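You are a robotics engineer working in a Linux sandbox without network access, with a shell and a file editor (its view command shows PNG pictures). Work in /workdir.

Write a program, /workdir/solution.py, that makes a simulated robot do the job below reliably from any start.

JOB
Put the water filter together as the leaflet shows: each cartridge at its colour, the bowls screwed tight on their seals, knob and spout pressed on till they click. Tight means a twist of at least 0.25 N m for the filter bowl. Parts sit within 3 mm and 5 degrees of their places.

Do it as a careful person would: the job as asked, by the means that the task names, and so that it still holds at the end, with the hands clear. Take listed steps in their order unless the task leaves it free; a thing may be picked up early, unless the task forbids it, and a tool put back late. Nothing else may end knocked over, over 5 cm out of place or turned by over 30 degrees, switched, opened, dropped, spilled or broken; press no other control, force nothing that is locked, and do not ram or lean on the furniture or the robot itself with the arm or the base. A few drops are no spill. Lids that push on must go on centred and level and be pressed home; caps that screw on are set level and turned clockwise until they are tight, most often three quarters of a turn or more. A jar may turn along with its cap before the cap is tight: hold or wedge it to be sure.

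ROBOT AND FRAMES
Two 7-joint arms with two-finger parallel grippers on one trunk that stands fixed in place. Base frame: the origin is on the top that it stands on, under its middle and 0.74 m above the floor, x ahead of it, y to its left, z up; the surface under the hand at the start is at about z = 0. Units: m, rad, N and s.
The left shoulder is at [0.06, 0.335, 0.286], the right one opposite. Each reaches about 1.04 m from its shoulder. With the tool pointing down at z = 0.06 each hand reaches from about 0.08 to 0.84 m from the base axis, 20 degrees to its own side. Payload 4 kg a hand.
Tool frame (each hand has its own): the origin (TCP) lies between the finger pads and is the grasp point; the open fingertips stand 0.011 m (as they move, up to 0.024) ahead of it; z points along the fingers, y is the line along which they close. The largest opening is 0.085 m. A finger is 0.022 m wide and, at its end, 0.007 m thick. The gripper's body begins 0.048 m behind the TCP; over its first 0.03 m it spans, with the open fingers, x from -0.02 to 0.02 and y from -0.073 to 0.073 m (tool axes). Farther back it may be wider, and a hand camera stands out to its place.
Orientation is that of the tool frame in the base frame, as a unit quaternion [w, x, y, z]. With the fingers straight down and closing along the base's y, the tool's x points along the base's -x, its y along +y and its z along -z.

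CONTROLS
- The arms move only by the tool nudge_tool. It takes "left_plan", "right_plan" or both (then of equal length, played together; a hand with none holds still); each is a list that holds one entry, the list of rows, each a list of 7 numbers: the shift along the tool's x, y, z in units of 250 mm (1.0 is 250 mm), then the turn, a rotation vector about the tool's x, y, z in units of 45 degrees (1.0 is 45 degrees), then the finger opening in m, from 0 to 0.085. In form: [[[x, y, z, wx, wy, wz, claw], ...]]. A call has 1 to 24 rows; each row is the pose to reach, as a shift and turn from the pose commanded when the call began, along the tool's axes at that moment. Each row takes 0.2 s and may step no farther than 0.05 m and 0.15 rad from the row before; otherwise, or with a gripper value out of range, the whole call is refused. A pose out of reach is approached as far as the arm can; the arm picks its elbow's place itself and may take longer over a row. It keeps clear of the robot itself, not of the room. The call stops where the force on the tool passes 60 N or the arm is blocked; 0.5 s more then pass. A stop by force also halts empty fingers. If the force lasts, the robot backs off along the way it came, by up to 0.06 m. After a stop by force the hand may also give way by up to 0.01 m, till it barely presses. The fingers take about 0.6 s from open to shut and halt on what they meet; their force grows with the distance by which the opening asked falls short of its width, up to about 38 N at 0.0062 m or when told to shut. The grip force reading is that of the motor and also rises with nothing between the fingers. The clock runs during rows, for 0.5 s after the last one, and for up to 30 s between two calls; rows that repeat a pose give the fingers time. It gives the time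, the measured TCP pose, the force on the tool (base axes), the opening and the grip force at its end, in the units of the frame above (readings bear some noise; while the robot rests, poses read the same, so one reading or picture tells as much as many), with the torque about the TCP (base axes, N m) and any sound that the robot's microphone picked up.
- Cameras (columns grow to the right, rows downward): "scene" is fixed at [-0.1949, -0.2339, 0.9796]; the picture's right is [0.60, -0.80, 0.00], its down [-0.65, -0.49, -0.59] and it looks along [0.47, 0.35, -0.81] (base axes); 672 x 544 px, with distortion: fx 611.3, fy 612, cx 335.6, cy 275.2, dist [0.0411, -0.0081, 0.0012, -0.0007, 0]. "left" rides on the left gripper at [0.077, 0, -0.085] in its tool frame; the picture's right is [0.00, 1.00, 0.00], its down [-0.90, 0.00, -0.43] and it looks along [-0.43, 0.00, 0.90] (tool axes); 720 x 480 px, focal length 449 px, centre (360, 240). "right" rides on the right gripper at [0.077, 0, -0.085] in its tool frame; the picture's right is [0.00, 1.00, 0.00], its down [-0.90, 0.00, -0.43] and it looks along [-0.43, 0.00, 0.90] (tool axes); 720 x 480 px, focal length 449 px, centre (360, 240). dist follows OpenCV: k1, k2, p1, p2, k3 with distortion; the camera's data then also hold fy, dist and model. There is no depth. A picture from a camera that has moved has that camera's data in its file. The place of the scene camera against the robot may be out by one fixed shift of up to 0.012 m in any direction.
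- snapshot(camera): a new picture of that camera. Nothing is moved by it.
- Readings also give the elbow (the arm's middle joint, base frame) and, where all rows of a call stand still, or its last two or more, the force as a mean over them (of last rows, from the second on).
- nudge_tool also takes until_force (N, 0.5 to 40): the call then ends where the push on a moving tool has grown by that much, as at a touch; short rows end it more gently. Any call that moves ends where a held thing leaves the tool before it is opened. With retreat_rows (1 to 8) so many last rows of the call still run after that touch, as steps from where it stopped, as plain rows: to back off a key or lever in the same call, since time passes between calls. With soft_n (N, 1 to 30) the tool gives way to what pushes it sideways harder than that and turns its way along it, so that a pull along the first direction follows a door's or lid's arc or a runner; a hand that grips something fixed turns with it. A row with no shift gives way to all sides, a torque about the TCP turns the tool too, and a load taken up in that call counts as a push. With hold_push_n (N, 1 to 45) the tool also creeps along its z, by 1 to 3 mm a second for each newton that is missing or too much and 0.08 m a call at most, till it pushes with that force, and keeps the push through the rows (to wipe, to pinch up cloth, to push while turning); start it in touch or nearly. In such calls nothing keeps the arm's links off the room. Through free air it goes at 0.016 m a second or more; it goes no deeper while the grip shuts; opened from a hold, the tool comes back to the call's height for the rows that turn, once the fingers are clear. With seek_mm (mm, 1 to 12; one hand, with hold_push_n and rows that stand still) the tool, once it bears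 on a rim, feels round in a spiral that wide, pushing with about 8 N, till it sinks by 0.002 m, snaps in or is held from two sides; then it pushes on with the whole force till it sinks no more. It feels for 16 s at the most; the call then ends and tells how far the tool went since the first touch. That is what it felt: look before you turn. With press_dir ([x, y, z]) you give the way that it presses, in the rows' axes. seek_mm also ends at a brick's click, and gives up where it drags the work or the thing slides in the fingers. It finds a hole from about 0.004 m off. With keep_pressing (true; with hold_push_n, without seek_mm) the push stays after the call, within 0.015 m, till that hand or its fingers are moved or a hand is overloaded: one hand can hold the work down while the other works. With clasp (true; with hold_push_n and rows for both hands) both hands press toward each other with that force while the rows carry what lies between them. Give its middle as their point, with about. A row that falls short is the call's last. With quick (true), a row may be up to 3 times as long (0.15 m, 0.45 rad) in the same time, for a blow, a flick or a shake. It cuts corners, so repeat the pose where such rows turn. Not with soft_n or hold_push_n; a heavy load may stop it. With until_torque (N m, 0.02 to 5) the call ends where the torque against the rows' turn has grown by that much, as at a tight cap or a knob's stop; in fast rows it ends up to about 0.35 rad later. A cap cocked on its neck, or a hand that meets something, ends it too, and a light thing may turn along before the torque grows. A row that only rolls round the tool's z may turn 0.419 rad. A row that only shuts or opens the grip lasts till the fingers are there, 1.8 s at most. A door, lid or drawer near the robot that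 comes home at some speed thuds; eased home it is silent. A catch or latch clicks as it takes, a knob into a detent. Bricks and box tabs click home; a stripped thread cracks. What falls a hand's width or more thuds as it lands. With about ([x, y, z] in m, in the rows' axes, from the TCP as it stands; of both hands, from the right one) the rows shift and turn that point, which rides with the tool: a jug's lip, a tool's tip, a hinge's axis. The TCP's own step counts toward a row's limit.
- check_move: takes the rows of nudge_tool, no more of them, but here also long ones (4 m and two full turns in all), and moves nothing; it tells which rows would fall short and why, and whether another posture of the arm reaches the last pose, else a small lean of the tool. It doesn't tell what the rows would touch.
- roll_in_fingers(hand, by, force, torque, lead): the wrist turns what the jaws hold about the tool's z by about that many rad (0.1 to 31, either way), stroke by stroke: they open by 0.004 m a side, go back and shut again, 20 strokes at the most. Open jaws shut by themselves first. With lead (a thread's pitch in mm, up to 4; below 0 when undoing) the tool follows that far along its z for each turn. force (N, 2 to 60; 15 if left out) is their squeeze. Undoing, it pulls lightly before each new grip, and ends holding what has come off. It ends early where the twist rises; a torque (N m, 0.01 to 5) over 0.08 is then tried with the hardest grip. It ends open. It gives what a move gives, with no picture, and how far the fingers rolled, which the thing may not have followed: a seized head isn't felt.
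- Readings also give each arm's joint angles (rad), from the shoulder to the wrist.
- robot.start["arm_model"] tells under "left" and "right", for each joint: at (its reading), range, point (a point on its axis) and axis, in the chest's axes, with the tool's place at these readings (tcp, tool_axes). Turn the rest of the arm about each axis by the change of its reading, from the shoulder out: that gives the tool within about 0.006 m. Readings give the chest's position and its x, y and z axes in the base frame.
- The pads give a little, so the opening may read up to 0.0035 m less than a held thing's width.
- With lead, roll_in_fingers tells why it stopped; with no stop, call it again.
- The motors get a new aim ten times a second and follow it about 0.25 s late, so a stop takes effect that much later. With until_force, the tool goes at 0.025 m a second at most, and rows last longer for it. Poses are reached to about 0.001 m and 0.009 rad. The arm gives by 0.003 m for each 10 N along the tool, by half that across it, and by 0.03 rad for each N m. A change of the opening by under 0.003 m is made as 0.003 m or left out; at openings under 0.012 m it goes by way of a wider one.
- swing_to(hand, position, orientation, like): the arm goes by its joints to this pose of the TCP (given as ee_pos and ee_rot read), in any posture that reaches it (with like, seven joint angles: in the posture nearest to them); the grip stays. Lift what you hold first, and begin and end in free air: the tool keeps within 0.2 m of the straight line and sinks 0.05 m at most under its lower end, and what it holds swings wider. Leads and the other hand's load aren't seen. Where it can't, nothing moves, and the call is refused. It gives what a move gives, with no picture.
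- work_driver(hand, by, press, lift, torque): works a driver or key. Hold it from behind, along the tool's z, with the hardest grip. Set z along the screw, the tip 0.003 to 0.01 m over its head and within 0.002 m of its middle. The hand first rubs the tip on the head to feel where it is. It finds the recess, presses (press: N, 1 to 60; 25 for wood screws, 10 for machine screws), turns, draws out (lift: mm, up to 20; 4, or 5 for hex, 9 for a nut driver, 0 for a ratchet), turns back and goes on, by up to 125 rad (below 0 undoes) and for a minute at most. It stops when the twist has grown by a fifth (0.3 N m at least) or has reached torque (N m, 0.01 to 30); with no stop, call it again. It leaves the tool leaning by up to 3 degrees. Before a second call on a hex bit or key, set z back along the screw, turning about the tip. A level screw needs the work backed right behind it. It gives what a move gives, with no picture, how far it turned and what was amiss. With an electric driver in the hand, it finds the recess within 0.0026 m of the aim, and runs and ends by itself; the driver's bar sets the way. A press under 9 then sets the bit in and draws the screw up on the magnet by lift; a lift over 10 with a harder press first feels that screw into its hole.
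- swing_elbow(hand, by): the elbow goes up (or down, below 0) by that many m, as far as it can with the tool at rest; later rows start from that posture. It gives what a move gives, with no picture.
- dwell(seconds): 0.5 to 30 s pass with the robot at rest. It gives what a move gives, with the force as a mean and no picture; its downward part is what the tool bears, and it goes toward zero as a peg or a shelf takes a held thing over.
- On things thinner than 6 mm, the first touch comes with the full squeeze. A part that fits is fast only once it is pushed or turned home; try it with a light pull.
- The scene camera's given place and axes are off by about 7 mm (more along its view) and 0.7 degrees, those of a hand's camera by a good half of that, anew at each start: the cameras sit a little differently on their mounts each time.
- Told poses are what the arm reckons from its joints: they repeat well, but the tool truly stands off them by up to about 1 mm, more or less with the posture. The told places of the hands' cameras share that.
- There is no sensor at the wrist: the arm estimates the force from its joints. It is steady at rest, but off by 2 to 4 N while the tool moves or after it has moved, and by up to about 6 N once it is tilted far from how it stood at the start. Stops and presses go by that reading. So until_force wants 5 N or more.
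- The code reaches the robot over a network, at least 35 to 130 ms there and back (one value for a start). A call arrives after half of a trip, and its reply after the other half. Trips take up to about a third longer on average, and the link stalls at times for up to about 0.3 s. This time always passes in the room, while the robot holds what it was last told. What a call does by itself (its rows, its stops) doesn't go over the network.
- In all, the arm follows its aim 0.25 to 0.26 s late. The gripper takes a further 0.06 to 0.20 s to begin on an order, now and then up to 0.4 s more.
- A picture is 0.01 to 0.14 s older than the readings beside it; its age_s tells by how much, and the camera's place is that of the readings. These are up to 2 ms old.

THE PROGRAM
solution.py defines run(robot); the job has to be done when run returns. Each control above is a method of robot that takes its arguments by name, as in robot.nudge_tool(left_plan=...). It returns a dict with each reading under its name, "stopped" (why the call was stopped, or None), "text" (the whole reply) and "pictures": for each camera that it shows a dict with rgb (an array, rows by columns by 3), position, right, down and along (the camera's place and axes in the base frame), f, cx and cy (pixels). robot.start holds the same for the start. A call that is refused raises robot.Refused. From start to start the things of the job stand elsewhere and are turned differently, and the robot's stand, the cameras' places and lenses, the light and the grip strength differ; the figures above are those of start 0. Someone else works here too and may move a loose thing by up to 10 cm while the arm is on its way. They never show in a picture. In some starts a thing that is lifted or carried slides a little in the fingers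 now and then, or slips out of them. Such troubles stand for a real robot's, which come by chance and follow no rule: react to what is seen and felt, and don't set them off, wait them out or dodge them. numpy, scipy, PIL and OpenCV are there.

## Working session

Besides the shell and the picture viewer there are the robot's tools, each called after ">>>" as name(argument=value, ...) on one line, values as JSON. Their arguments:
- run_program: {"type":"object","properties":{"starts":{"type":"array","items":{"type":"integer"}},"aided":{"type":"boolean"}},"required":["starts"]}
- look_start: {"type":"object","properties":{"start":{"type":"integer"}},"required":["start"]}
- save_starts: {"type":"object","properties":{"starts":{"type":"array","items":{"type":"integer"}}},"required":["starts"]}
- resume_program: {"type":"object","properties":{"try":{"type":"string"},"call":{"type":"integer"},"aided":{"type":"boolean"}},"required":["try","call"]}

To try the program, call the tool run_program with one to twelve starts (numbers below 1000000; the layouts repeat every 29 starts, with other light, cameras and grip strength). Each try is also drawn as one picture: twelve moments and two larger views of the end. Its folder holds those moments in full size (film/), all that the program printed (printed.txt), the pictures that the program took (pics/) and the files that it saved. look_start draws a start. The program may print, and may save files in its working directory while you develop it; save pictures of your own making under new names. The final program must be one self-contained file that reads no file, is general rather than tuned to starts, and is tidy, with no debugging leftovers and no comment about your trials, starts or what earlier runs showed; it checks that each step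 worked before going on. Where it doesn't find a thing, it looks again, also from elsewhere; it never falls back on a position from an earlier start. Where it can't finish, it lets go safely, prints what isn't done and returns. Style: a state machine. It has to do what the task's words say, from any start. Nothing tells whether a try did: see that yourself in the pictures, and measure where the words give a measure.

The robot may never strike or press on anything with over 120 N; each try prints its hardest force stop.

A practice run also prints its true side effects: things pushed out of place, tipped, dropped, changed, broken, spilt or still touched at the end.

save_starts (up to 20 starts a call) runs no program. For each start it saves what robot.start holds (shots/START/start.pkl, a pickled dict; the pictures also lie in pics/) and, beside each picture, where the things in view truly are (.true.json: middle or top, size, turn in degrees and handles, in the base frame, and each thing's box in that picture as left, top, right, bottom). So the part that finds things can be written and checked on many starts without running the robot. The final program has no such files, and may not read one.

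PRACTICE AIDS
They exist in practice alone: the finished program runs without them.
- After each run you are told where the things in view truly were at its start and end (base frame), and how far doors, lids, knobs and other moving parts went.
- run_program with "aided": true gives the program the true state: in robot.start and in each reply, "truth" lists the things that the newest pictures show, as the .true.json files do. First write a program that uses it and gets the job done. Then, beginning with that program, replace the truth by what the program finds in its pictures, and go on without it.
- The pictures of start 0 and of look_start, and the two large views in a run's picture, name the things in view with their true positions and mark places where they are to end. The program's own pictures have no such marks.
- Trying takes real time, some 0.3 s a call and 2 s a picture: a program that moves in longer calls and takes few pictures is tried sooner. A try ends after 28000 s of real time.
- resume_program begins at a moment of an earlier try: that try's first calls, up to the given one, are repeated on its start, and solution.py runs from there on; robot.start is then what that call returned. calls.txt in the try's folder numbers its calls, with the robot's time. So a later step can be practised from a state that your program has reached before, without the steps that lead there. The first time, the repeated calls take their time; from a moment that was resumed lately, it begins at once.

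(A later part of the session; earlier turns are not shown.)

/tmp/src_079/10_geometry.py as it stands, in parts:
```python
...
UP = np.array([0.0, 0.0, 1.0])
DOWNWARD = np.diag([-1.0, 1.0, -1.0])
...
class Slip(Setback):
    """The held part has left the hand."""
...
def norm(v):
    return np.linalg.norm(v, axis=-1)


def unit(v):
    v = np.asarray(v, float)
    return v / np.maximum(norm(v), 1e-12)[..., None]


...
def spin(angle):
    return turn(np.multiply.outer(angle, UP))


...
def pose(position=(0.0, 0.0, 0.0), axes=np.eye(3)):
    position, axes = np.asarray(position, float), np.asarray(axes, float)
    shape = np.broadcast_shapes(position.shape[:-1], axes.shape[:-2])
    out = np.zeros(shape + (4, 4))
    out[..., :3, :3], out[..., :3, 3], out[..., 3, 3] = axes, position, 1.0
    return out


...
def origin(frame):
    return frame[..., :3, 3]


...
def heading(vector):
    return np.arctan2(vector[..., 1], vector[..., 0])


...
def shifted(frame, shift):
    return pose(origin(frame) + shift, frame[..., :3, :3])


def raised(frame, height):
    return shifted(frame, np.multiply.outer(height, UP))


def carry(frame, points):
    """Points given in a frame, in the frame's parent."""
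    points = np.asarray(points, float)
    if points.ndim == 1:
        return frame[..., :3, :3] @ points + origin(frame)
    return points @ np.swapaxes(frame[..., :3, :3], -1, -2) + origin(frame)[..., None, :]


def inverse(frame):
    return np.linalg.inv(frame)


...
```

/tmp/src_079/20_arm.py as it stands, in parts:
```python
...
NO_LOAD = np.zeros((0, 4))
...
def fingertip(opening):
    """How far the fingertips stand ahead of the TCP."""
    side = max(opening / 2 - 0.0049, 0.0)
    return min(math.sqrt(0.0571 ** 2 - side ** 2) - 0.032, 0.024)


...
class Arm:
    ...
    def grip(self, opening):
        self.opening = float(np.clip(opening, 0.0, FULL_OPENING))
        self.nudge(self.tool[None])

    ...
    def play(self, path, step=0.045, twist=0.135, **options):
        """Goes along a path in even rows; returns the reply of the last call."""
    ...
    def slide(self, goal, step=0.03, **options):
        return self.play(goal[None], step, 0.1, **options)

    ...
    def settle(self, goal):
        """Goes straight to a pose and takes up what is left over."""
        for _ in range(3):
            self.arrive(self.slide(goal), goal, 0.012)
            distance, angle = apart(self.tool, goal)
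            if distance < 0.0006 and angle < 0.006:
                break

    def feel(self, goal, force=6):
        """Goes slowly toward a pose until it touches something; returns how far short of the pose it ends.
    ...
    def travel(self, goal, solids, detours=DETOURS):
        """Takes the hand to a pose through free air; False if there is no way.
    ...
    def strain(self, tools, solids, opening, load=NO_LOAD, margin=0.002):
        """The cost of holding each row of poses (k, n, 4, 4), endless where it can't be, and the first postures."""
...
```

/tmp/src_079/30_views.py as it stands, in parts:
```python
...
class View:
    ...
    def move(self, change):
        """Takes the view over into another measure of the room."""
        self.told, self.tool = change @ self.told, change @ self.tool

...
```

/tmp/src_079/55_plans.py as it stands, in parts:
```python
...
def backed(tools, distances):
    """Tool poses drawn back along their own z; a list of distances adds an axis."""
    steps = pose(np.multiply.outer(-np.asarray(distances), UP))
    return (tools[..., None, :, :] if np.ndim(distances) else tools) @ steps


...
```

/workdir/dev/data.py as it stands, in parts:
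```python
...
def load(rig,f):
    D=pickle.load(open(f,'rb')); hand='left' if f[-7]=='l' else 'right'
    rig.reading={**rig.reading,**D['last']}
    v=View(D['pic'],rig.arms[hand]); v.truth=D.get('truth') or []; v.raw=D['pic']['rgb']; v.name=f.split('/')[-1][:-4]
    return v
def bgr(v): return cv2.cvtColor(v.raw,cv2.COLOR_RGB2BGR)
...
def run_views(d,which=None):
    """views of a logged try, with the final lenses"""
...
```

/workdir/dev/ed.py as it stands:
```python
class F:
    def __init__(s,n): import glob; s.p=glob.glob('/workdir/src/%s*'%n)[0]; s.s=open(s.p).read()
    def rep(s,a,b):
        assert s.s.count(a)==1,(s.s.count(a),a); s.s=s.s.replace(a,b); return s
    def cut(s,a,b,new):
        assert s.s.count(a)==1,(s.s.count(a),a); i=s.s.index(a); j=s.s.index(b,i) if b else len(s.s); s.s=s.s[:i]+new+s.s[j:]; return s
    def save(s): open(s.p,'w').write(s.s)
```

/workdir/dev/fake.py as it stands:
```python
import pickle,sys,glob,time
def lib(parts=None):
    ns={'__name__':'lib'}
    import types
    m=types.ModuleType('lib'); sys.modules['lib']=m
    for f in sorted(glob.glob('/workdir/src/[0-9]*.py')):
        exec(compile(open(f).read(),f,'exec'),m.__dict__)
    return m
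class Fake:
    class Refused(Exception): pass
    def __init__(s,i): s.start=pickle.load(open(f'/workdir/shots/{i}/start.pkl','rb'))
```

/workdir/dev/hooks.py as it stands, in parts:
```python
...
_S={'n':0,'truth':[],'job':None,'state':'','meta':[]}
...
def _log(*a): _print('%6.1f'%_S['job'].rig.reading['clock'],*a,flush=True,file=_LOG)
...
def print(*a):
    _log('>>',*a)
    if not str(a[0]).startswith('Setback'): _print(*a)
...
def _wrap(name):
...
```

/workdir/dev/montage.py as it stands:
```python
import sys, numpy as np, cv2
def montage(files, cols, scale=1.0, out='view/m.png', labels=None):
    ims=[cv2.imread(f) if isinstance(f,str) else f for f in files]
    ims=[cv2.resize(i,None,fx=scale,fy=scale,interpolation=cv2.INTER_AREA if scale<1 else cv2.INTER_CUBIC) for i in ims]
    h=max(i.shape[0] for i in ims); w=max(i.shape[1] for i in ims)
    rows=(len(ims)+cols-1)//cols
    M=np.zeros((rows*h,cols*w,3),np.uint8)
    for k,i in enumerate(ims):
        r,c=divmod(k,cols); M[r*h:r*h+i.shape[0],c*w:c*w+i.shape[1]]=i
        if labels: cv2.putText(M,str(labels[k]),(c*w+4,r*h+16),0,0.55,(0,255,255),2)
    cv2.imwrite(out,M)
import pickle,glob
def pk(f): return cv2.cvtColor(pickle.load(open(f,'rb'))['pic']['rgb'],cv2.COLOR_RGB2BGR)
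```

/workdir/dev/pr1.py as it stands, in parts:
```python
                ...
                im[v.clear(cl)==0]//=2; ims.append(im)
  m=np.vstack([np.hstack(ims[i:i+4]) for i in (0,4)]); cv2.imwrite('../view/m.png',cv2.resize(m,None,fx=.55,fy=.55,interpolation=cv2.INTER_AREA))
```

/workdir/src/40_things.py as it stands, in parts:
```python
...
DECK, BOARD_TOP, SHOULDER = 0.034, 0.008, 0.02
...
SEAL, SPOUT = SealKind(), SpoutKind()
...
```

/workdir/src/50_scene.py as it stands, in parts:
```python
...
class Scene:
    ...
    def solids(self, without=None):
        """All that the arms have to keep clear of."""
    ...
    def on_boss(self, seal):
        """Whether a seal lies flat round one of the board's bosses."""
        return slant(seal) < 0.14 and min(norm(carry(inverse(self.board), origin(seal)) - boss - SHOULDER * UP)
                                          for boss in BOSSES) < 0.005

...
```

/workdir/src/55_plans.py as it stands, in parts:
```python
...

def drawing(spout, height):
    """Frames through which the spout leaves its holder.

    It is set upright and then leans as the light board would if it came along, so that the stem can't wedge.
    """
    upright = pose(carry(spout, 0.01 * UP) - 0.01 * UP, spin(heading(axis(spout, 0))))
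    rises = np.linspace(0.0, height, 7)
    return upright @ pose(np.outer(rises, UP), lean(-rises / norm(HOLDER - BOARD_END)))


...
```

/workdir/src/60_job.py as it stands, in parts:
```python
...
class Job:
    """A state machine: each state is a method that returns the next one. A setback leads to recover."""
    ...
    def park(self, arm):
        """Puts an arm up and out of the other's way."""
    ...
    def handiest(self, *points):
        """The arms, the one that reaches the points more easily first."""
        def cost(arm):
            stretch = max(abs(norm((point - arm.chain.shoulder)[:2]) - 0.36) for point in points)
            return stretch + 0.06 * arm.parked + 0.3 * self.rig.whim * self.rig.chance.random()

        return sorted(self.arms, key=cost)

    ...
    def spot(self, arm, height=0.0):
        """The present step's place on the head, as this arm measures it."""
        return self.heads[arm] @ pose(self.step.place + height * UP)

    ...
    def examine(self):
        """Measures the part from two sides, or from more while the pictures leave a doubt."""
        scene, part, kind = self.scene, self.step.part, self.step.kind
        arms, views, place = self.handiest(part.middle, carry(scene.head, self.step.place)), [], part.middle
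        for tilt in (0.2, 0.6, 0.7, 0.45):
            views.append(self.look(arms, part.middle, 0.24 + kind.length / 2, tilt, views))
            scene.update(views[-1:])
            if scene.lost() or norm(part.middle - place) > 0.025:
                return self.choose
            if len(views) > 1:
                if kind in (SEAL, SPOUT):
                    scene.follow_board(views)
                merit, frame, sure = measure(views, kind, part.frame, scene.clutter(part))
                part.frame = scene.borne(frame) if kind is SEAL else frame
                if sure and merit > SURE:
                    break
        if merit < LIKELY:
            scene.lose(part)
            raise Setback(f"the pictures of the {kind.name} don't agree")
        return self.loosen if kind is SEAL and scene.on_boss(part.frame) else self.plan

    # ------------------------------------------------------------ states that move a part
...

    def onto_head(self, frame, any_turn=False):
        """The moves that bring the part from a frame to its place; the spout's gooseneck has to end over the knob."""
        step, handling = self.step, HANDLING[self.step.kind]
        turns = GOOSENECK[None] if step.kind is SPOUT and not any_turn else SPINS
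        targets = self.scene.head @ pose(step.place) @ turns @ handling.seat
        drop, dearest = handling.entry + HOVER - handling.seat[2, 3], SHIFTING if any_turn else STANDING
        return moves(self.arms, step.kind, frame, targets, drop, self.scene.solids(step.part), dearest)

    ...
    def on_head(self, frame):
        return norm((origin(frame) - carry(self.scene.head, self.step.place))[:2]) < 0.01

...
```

```bash
cd /workdir; grep -n "seal at the white" runs/086_start567/log.txt | head -2; awk '/examine \[seal at the white/{f=1} f' runs/086_start567/log.txt | grep -v "swing\|refit" | cut -c1-170 | head -75; grep ">>" runs/086_start567/log.txt
```

```text
76: 291.4 examine [seal at the white neck] #40
82: 312.5 examine [seal at the white neck] #43
 291.4 examine [seal at the white neck] #40
 295.9    measure 2 0.94 
 295.9    err [-2.3, 1.5, -0.4] tilt 1/0
 295.9 loosen  #42
 300.5    offset [1.2, -0.5, -0.0] err [-1.1, 0.9, -0.5] tilt 0/0
 306.2    feel short 0.7 z 38.3
 312.5 examine [seal at the white neck] #43
 318.2    measure 2 0.94 
 318.2    err [-3.0, 2.2, 2.8] tilt 20/20
 318.2 plan  #45
 318.2    left hold [29.0, 0.0, 24.0] tilt 7 on head cpu 0.6
 318.2 pick  #45
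 323.4    offset [1.1, -1.1, -0.0] err [-1.9, 1.1, 2.8] tilt 20/20
 329.6    feel short 0.4 z 52.7
 332.3    width 0.0071 40.8
 332.3 bring  #46
 334.2 lower  #46
 334.2    hand ['l'] expected err [-1.0, 2.3, 3.0] tilt 6/5 fitted err [0.6, 2.4, -2.6] tilt 4/5
 338.4 >> Setback in lower: the part slipped out of the left hand.
 338.4    LOSE seal err [-17.9, -165.9, -58.2] tilt 20/5
 338.4 recover  #47
 341.2 check  #47
 343.0    sits share 0.68 moved 14.6 13.6 home err [-10.1, 9.0, -10.5] tilt 0/22
 345.4    sits share 0.72 moved 12.0 19.6 home err [-10.1, 9.0, -10.5] tilt 0/22
 345.4    LOSE seal err [-10.1, 9.2, 2.7] tilt 6/22
 345.4 >> Setback in check: the seal at the white neck does not sit right.
 345.4 recover  #49
 347.8 examine [seal at the white neck] #49
 353.1    measure 2 0.98 
 353.1    err [-1.8, 2.1, -0.4] tilt 22/22
 353.1 plan  #51
 353.1 >> Setback in plan: no hand can bring the seal to its place.
 353.1 recover  #51
 355.7 examine [seal at the white neck] #51
 360.0    measure 2 0.97 
 360.0    err [-2.7, 2.0, -0.1] tilt 22/22
 360.0 plan  #53
 360.0    left hold [30.0, -11.0, 27.0] tilt 7 STAGING [248.0, 4.0, -0.0] cpu 0.6
 360.0 pick  #53
 367.7    offset [0.4, -1.3, -0.0] err [-2.3, 0.7, -0.1] tilt 22/22
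 374.1    TOUCH pick seal grew 2.1 abs 1.9 went 43.8
 375.2    TOUCH pick seal grew -1.6 abs 2.0 went 0.5
 375.2    feel short 8.1 z 85.7
 375.2 >> Setback in pick: the fingers met something on their way to the seal.
 375.2 recover  #54
 378.2 examine [seal at the white neck] #54
 383.7    measure 2 0.98 
 383.7    err [-1.7, 1.8, -1.4] tilt 22/22
 383.7 plan  #56
 383.7 >> Setback in plan: no hand can bring the seal to its place.
 383.7 recover  #56
 386.3 examine [seal at the white neck] #56
 390.4    measure 2 0.94 
 390.4    err [-1.8, 1.5, 0.5] tilt 20/22
 390.4 plan  #58
 390.4    left hold [30.0, -11.0, 27.0] tilt 7 STAGING [248.0, 4.0, -0.0] cpu 0.8
 390.4 pick  #58
 393.7    offset [-0.5, -0.9, -0.0] err [-2.3, 0.6, 0.5] tilt 20/22
 398.3    TOUCH pick seal grew 0.2 abs 0.8 went 46.8
 399.4    TOUCH pick seal grew -0.0 abs 1.2 went 0.4
 399.4    feel short 6.7 z 83.6
 401.6 >> Setback in pick: the fingers closed to 0.000 m, which is not the seal.
 401.6 recover  #59
 404.0 examine [seal at the white neck] #59
 416.3    measure 2 0.97 
 416.3    err [-0.4, -0.2, 0.1] tilt 23/22
 416.3 plan  #61
 416.3    left hold [30.0, -11.0, 27.0] tilt 7 STAGING [248.0, 4.0, -0.0] cpu 0.7
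 416.3 pick  #61
 428.7    offset [-2.0, 0.9, -0.0] err [-2.4, 0.7, 0.1] tilt 23/22
 435.6    TOUCH pick seal grew -0.8 abs 1.4 went 46.9
 436.8    TOUCH pick seal grew -0.9 abs 1.2 went 1.1
 436.8    feel short 7.0 z 84.2
 438.8 >> Setback in pick: the fingers closed to 0.000 m, which is not the seal.
 438.8 recover  #62
 338.4 >> Setback in lower: the part slipped out of the left hand.
 345.4 >> Setback in check: the seal at the white neck does not sit right.
 353.1 >> Setback in plan: no hand can bring the seal to its place.
 375.2 >> Setback in pick: the fingers met something on their way to the seal.
 383.7 >> Setback in plan: no hand can bring the seal to its place.
 401.6 >> Setback in pick: the fingers closed to 0.000 m, which is not the seal.
 438.8 >> Setback in pick: the fingers closed to 0.000 m, which is not the seal.
 469.4 >> Setback in pick: the fingers closed to 0.000 m, which is not the seal.
 498.6 >> Setback in pick: the fingers met something on their way to the seal.
 526.9 >> Setback in pick: the fingers closed to 0.000 m, which is not the seal.
 548.2 >> Setback in pick: the fingers met something on their way to the seal.
 575.8 >> Setback in pick: the fingers closed to 0.000 m, which is not the seal.
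 607.5 >> Setback in pick: the fingers closed to 0.000 m, which is not the seal.
 636.9 >> Setback in pick: the fingers met something on their way to the seal.
 643.9 >> Not done: seal at the white neck, black cartridge at the black neck, green cartridge at the green neck, white cartridge at the white neck, bowl at the black neck, bowl at the green neck, bowl at the white neck.
```

```bash
cd /workdir/dev; python - <<'E'
from data import *
ims=[]
for v in run_views('086_start567',(46,47,48,49,50,53)):
    im=bgr(v); cv2.putText(im,v.name+' '+v.meta['state'],(3,20),0,.7,(0,255,255),2); ims.append(im)
    print([(t['centre'],t['tilt'],t.get('yaw')) for t in v.truth if 'seal' in t['name']][:3])
m=np.vstack([np.hstack(ims[i:i+3]) for i in (0,3)]); cv2.imwrite('../view/m.png',cv2.resize(m,None,fx=.7,fy=.7,interpolation=cv2.INTER_AREA))
E
grep -n "338\|337\|336\|335\|334" ../runs/086_start567/calls.txt | grep " 33[4-8]\." | head
```

```text
[([0.421, 0.043, 0.083], 5, 5.0), ([0.51, 0.045, 0.037], 0, 4.0), ([0.597, 0.044, 0.037], 0, 0.0)]
[([0.43, 0.036, 0.047], 22, -69.0), ([0.51, 0.045, 0.037], 0, 4.0), ([0.597, 0.044, 0.037], 0, 0.0)]
[([0.43, 0.036, 0.047], 22, -69.0), ([0.51, 0.045, 0.037], 0, 4.0), ([0.597, 0.044, 0.037], 0, 0.0)]
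[([0.43, 0.036, 0.047], 22, -69.0), ([0.51, 0.045, 0.037], 0, 4.0), ([0.597, 0.044, 0.037], 0, 0.0)]
[([0.43, 0.036, 0.047], 22, -69.0), ([0.51, 0.045, 0.037], 0, 4.0), ([0.597, 0.044, 0.037], 0, 0.0)]
[([0.43, 0.036, 0.047], 22, -69.0), ([0.51, 0.045, 0.037], 0, 4.0), ([0.597, 0.044, 0.037], 0, 0.0)]
224:224 334.2 s nudge_tool
225:225 334.2 s snapshot
226:226 335.3 s nudge_tool
227:227 336.1 s nudge_tool
228:228 336.9 s nudge_tool
229:229 338.4 s nudge_tool
```

View /workdir/view/m.png

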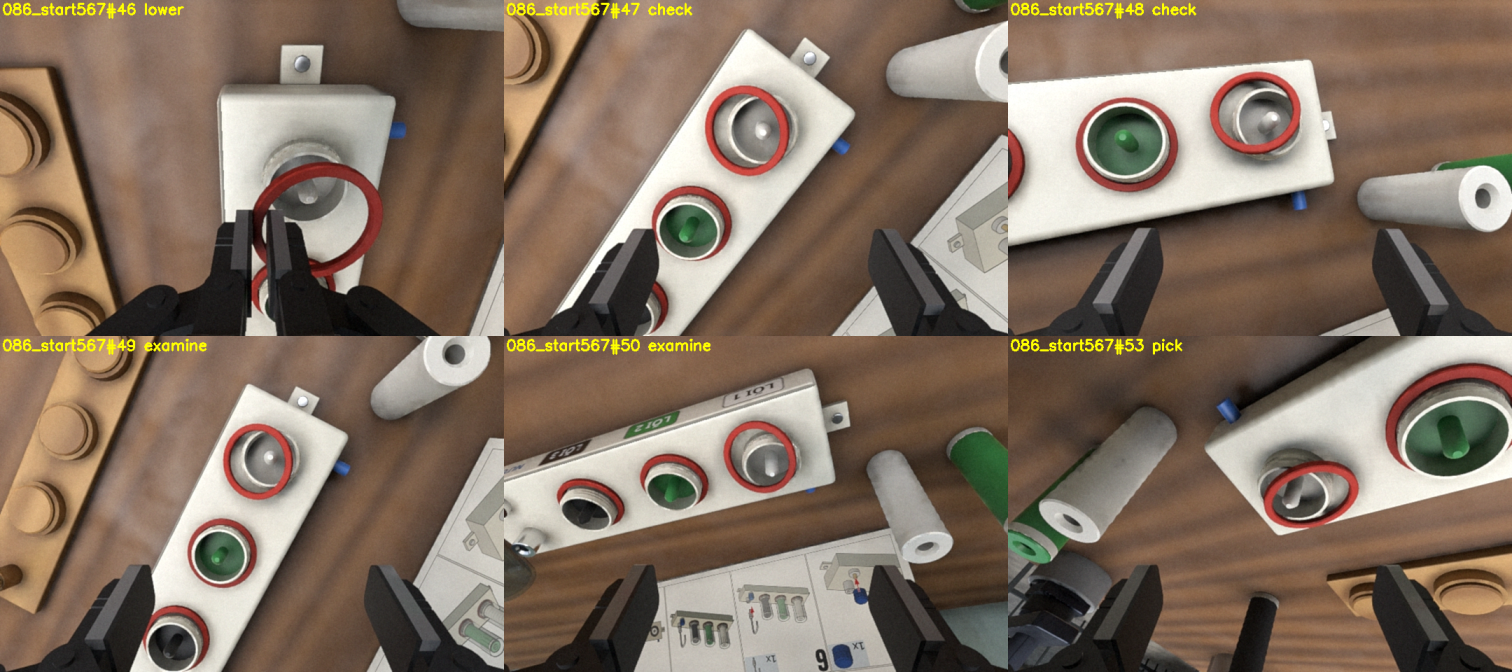

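```bash
cd /workdir/dev; python - <<'E'
from ed import F
F('55').rep('''def drawing(spout, height):
''','''def shoving(seal, neck):
    """Tool paths on which the shut fingertips come down beside a seal, push its low side to the neck and rise again."""
    offset, rolls = (origin(seal) - neck) * [1, 1, 0], np.arange(4)
    outside = norm(offset) + SEAL.radius + 0.004
    way = np.array([(outside, 0.05), (outside, 0.0), (0.0262, 0.0), (0.033, 0.0), (0.033, 0.05)]) @ [unit(offset), UP]
    tips = neck + np.outer(np.where(rolls % 2, 0.007, 0.011), unit(offset)) + (DECK + 0.0015) * UP
    tools = backed(pose(tips, spin(heading(offset) + rolls * np.pi / 2) @ DOWNWARD), fingertip(0.0))
    return shifted(tools[:, None], way)


def drawing(spout, height):
''').save()
F('60').rep('''        return self.loosen if kind is SEAL and scene.on_boss(part.frame) else self.plan
''','''        return self.judge_seal if kind is SEAL else self.plan

    def judge_seal(self):
        """A seal lies round its boss, or free, or it has fallen round a neck, whose seal it then becomes."""
        part = self.step.part
        for step in self.steps:
            offset = carry(inverse(self.scene.head), origin(part.frame)) - step.place
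            if step.kind is SEAL and not step.done and norm(offset[:2]) < 0.021:
                self.step.part = None
                self.step, step.part, part.seated = step, part, offset[2] < DECK + 0.003
                return self.check if part.seated else self.shove if norm(offset[:2]) > 0.004 else self.plan
        return self.loosen if self.scene.on_boss(part.frame) else self.plan
''').rep('''    def onto_head(self, frame, any_turn=False):
''','''    def shove(self):
        """A seal that hangs askew on its neck leaves no room for a pinch, so it is pushed along until it drops."""
        part = self.step.part
        for arm in self.handiest(part.middle):
            paths = shoving(part.frame, origin(self.spot(arm)))
            costs = arm.strain(paths, self.scene.solids(part), 0.0, margin=-0.001)[0]
            for path in paths[np.argsort(costs)[:np.isfinite(costs).sum()]]:
                self.park(arm.other)
                arm.opening = 0.0
                if arm.travel(path[0], self.scene.solids()):
                    arm.settle(raised(path[1], 0.025))
                    if arm.feel(path[1]) < 0.004:
                        arm.play(path[2:4], 0.002)
                    arm.slide(raised(arm.tool, 0.05), 0.015)
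                    part.seated = True
                    return self.check
        return self.plan

    def onto_head(self, frame, any_turn=False):
''').save()
E
cat > o_so.py <<'E'
# forced slips of seals just over their necks, a little to one side
import os as _os,re as _re
_n=int((_re.findall(r'start(\d+)',_os.getcwd()) or [0])[0]); _g=np.random.default_rng(_n)
ONLY=lambda q:q.kind is SEAL
MOST_TRIES=9
_lower=Job.lower
def lower(self):
    if self.step.name not in _S.setdefault('had',[]) and self.on_head(self.move.target):
        _S['had'].append(self.step.name); arm=self.move.arm; a=_g.uniform(0,6.28); d=_g.uniform(0.003,0.017)
        arm.settle(shifted(self.move.target@self.move.grasp,[d*np.cos(a),d*np.sin(a),_g.uniform(0.016,0.03)]))
        arm.load=NO_LOAD; arm.grip(0.022); _log('   FORCED SLIP off by %.0f'%(1000*d)); raise Slip('forced')
    return _lower(self)
Job.lower=lower
for _n_ in ('judge_seal','shove','look_for_bowl'): _wrap(_n_)
E
awk '/FORCED/{n++} n>=5' ../runs/086_start568/log.txt | grep -v "swing\|refit\|TOUCH" | cut -c1-140 | head -50; python - <<'E'
from data import *
M=pickle.load(open('/workdir/runs/086_start568/meta.pkl','rb')); k=[i for i,m in enumerate(M) if any('bowl' in t['name'] and norm(np.array(t['centre'])-[0.434,0.02,0.029])<0.02 for t in m['truth'])]; print(k,len(M))
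ims=[]
for v in run_views('086_start568',k[:6]):
    im=bgr(v); cv2.putText(im,v.name+' '+v.meta['state'],(3,20),0,.7,(0,255,255),2); ims.append(im)
m=np.vstack([np.hstack(ims[i:i+3]) for i in (0,3)]); cv2.imwrite('../view/m.png',cv2.resize(m,None,fx=.7,fy=.7,interpolation=cv2.INTER_AREA))
E
```

```text
1436.5    FORCED SLIP at [441.0, -22.0, 369.0]
1436.5 >> Setback in bring: forced.
1436.5    LOSE bowl err [-1.2, 0.9, 0.5] tilt 90/90 yawerr 0
1436.5 recover  #146
1437.3 search  #146
1587.0    LOSE bowl err [-0.6, 1.4, 0.5] tilt 90/90 yawerr -0
1587.0    lost ['bowl', 'bowl']
1587.0 finish  #171
1598.2 >> Not done: bowl at the green neck, bowl at the black neck, finding the bowl, finding the bowl.
[146, 147, 148, 149, 150, 151, 152, 153, 154, 155, 156, 157, 158, 159, 160, 161, 162, 163, 164, 165, 166, 167, 168, 169, 170] 171
```

View /workdir/view/m.png

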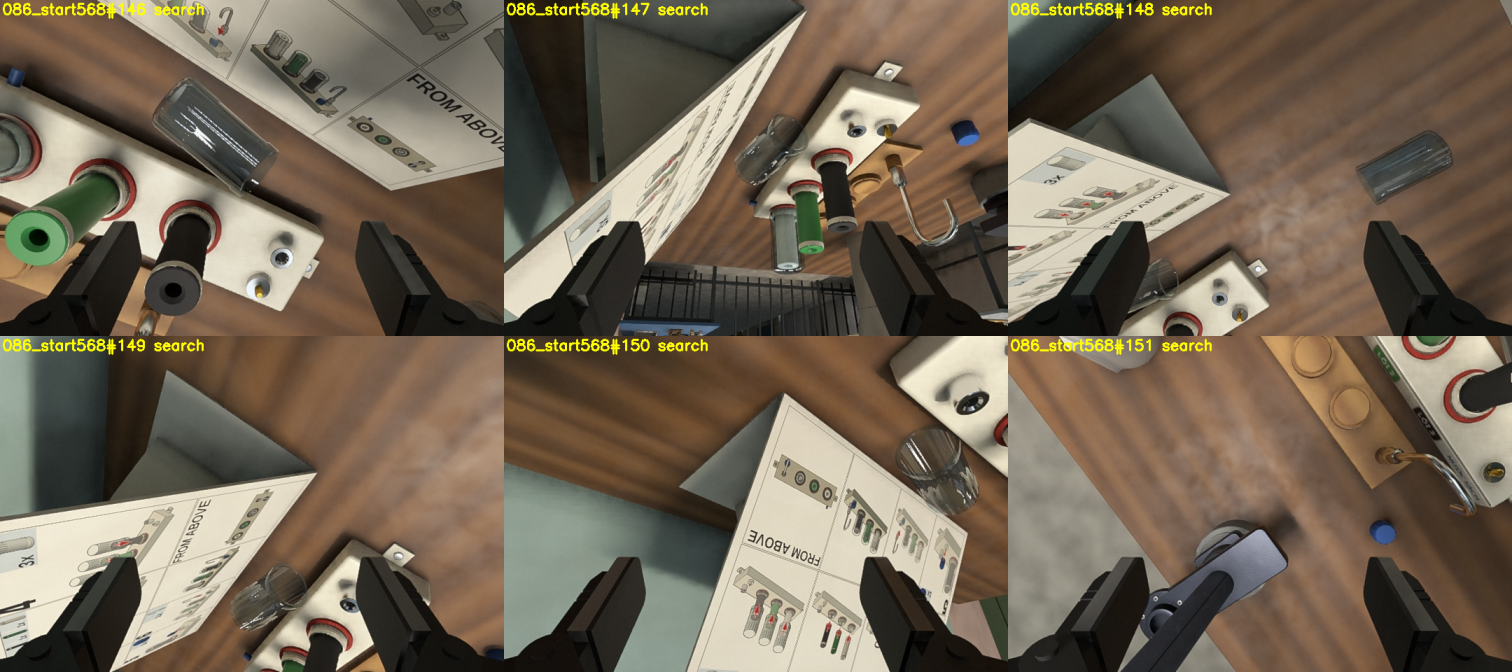

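```bash
cd /workdir; ls; ls src dev | head -150; wc -l src/*; cat dev/build.sh; cat dev/o_so.py; cat dev/o_cap.py
```

```text
dev
pics
runs
shots
solution.py
src
start0
view
dev:
base.py
boards.pkl
build.sh
c1.py
c10.py
c11.py
c2.py
c3.py
c4.py
c5.py
c6.py
c7.py
c8.py
c9.py
col.py
d1.py
data.py
e1.py
e2.py
e3.py
e4.py
e5.py
e6.py
e_a.py
ed.py
f1.py
f2.py
f3.py
f4.py
f5.py
f6.py
f7.py
fake.py
final_057.py
final_066.py
final_072.py
g1.py
g2.py
g3.py
g4.py
g5.py
geo0.py
heads.pkl
hooks.py
k0.pkl
kin.py
lastpics.py
ld.py
m1.py
mc.py
mc2.py
mc3.py
mc4.py
mem.py
mkres.py
montage.py
o_cap.py
o_d1.py
o_d2.py
o_d3.py
o_d4.py
o_dr.py
o_drop.py
o_ks.py
o_miss.py
o_mix.py
o_noseal.py
o_res.py
o_s.py
o_sd.py
o_seals.py
o_so.py
p1.py
pr1.py
pr2.py
pr3.py
q1.py
q10.py
q11.py
q12.py
q13.py
q2.py
q3.py
q5.py
q6.py
q7.py
q8.py
q9.py
r1.py
r2.py
r3.py
r4.py
r5.py
rp.py
s1.py
s2.py
s3.py
s4.py
s5.py
sb.sh
shape.py
sim.py
t1.py
t2.py
t3.py
t4.py
t5.py
t6.py
v1.py
v2.py
v3.py
v4.py
w1.py
w10.py
w2.py
w3.py
w4.py
w5.py
w6.py
w7.py
w8.py
w9.py
x1.py
x2.py
x_common.py
x_knob_ok.py
x_mast.py
x_rel.py
x_run.py
x_seal_ok.py
x_swing.py
xb.sh
z1.py
z10.py
z11.py
z12.py
z13.py
z14.py
z15.py
z16.py
z2.py
z3.py
z4.py
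z5.py
z6.py
z7.py
z8.py
z9.py

    12 src/00_head.py
   175 src/10_geometry.py
   408 src/20_arm.py
    92 src/30_views.py
   212 src/32_outlines.py
   148 src/40_things.py
   348 src/45_finding.py
   208 src/50_scene.py
   211 src/55_plans.py
   683 src/60_job.py
  2497 total
cd /workdir; if [ "$1" = final ]; then cat src/[0-9]*.py > solution.py; else cat src/[0-9]*.py dev/hooks.py $1 > solution.py; fi; python -c "import ast;ast.parse(open('solution.py').read())"; python -m pyflakes solution.py 2>/dev/null | head
# forced slips of seals just over their necks, a little to one side
import os as _os,re as _re
_n=int((_re.findall(r'start(\d+)',_os.getcwd()) or [0])[0]); _g=np.random.default_rng(_n)
ONLY=lambda q:q.kind is SEAL
MOST_TRIES=9
_lower=Job.lower
def lower(self):
    if self.step.name not in _S.setdefault('had',[]) and self.on_head(self.move.target):
        _S['had'].append(self.step.name); arm=self.move.arm; a=_g.uniform(0,6.28); d=_g.uniform(0.003,0.017)
        arm.settle(shifted(self.move.target@self.move.grasp,[d*np.cos(a),d*np.sin(a),_g.uniform(0.016,0.03)]))
        arm.load=NO_LOAD; arm.grip(0.022); _log('   FORCED SLIP off by %.0f'%(1000*d)); raise Slip('forced')
    return _lower(self)
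Job.lower=lower
for _n_ in ('judge_seal','shove','look_for_bowl'): _wrap(_n_)
MOST_TRIES=5
_choose=Job.choose
def choose(self):
    return self.finish if self.rig.reading['clock']>2000 else _choose(self)
Job.choose=choose
_look=Job.look
def look(self,*a,**k):
    if _S['state']=='search' and _S.get('looks',0)>30: raise Setback('dev cap')
    r=_look(self,*a,**k)
    if _S['state']=='search': _S['looks']=_S.get('looks',0)+1
    return r
Job.look=look
```

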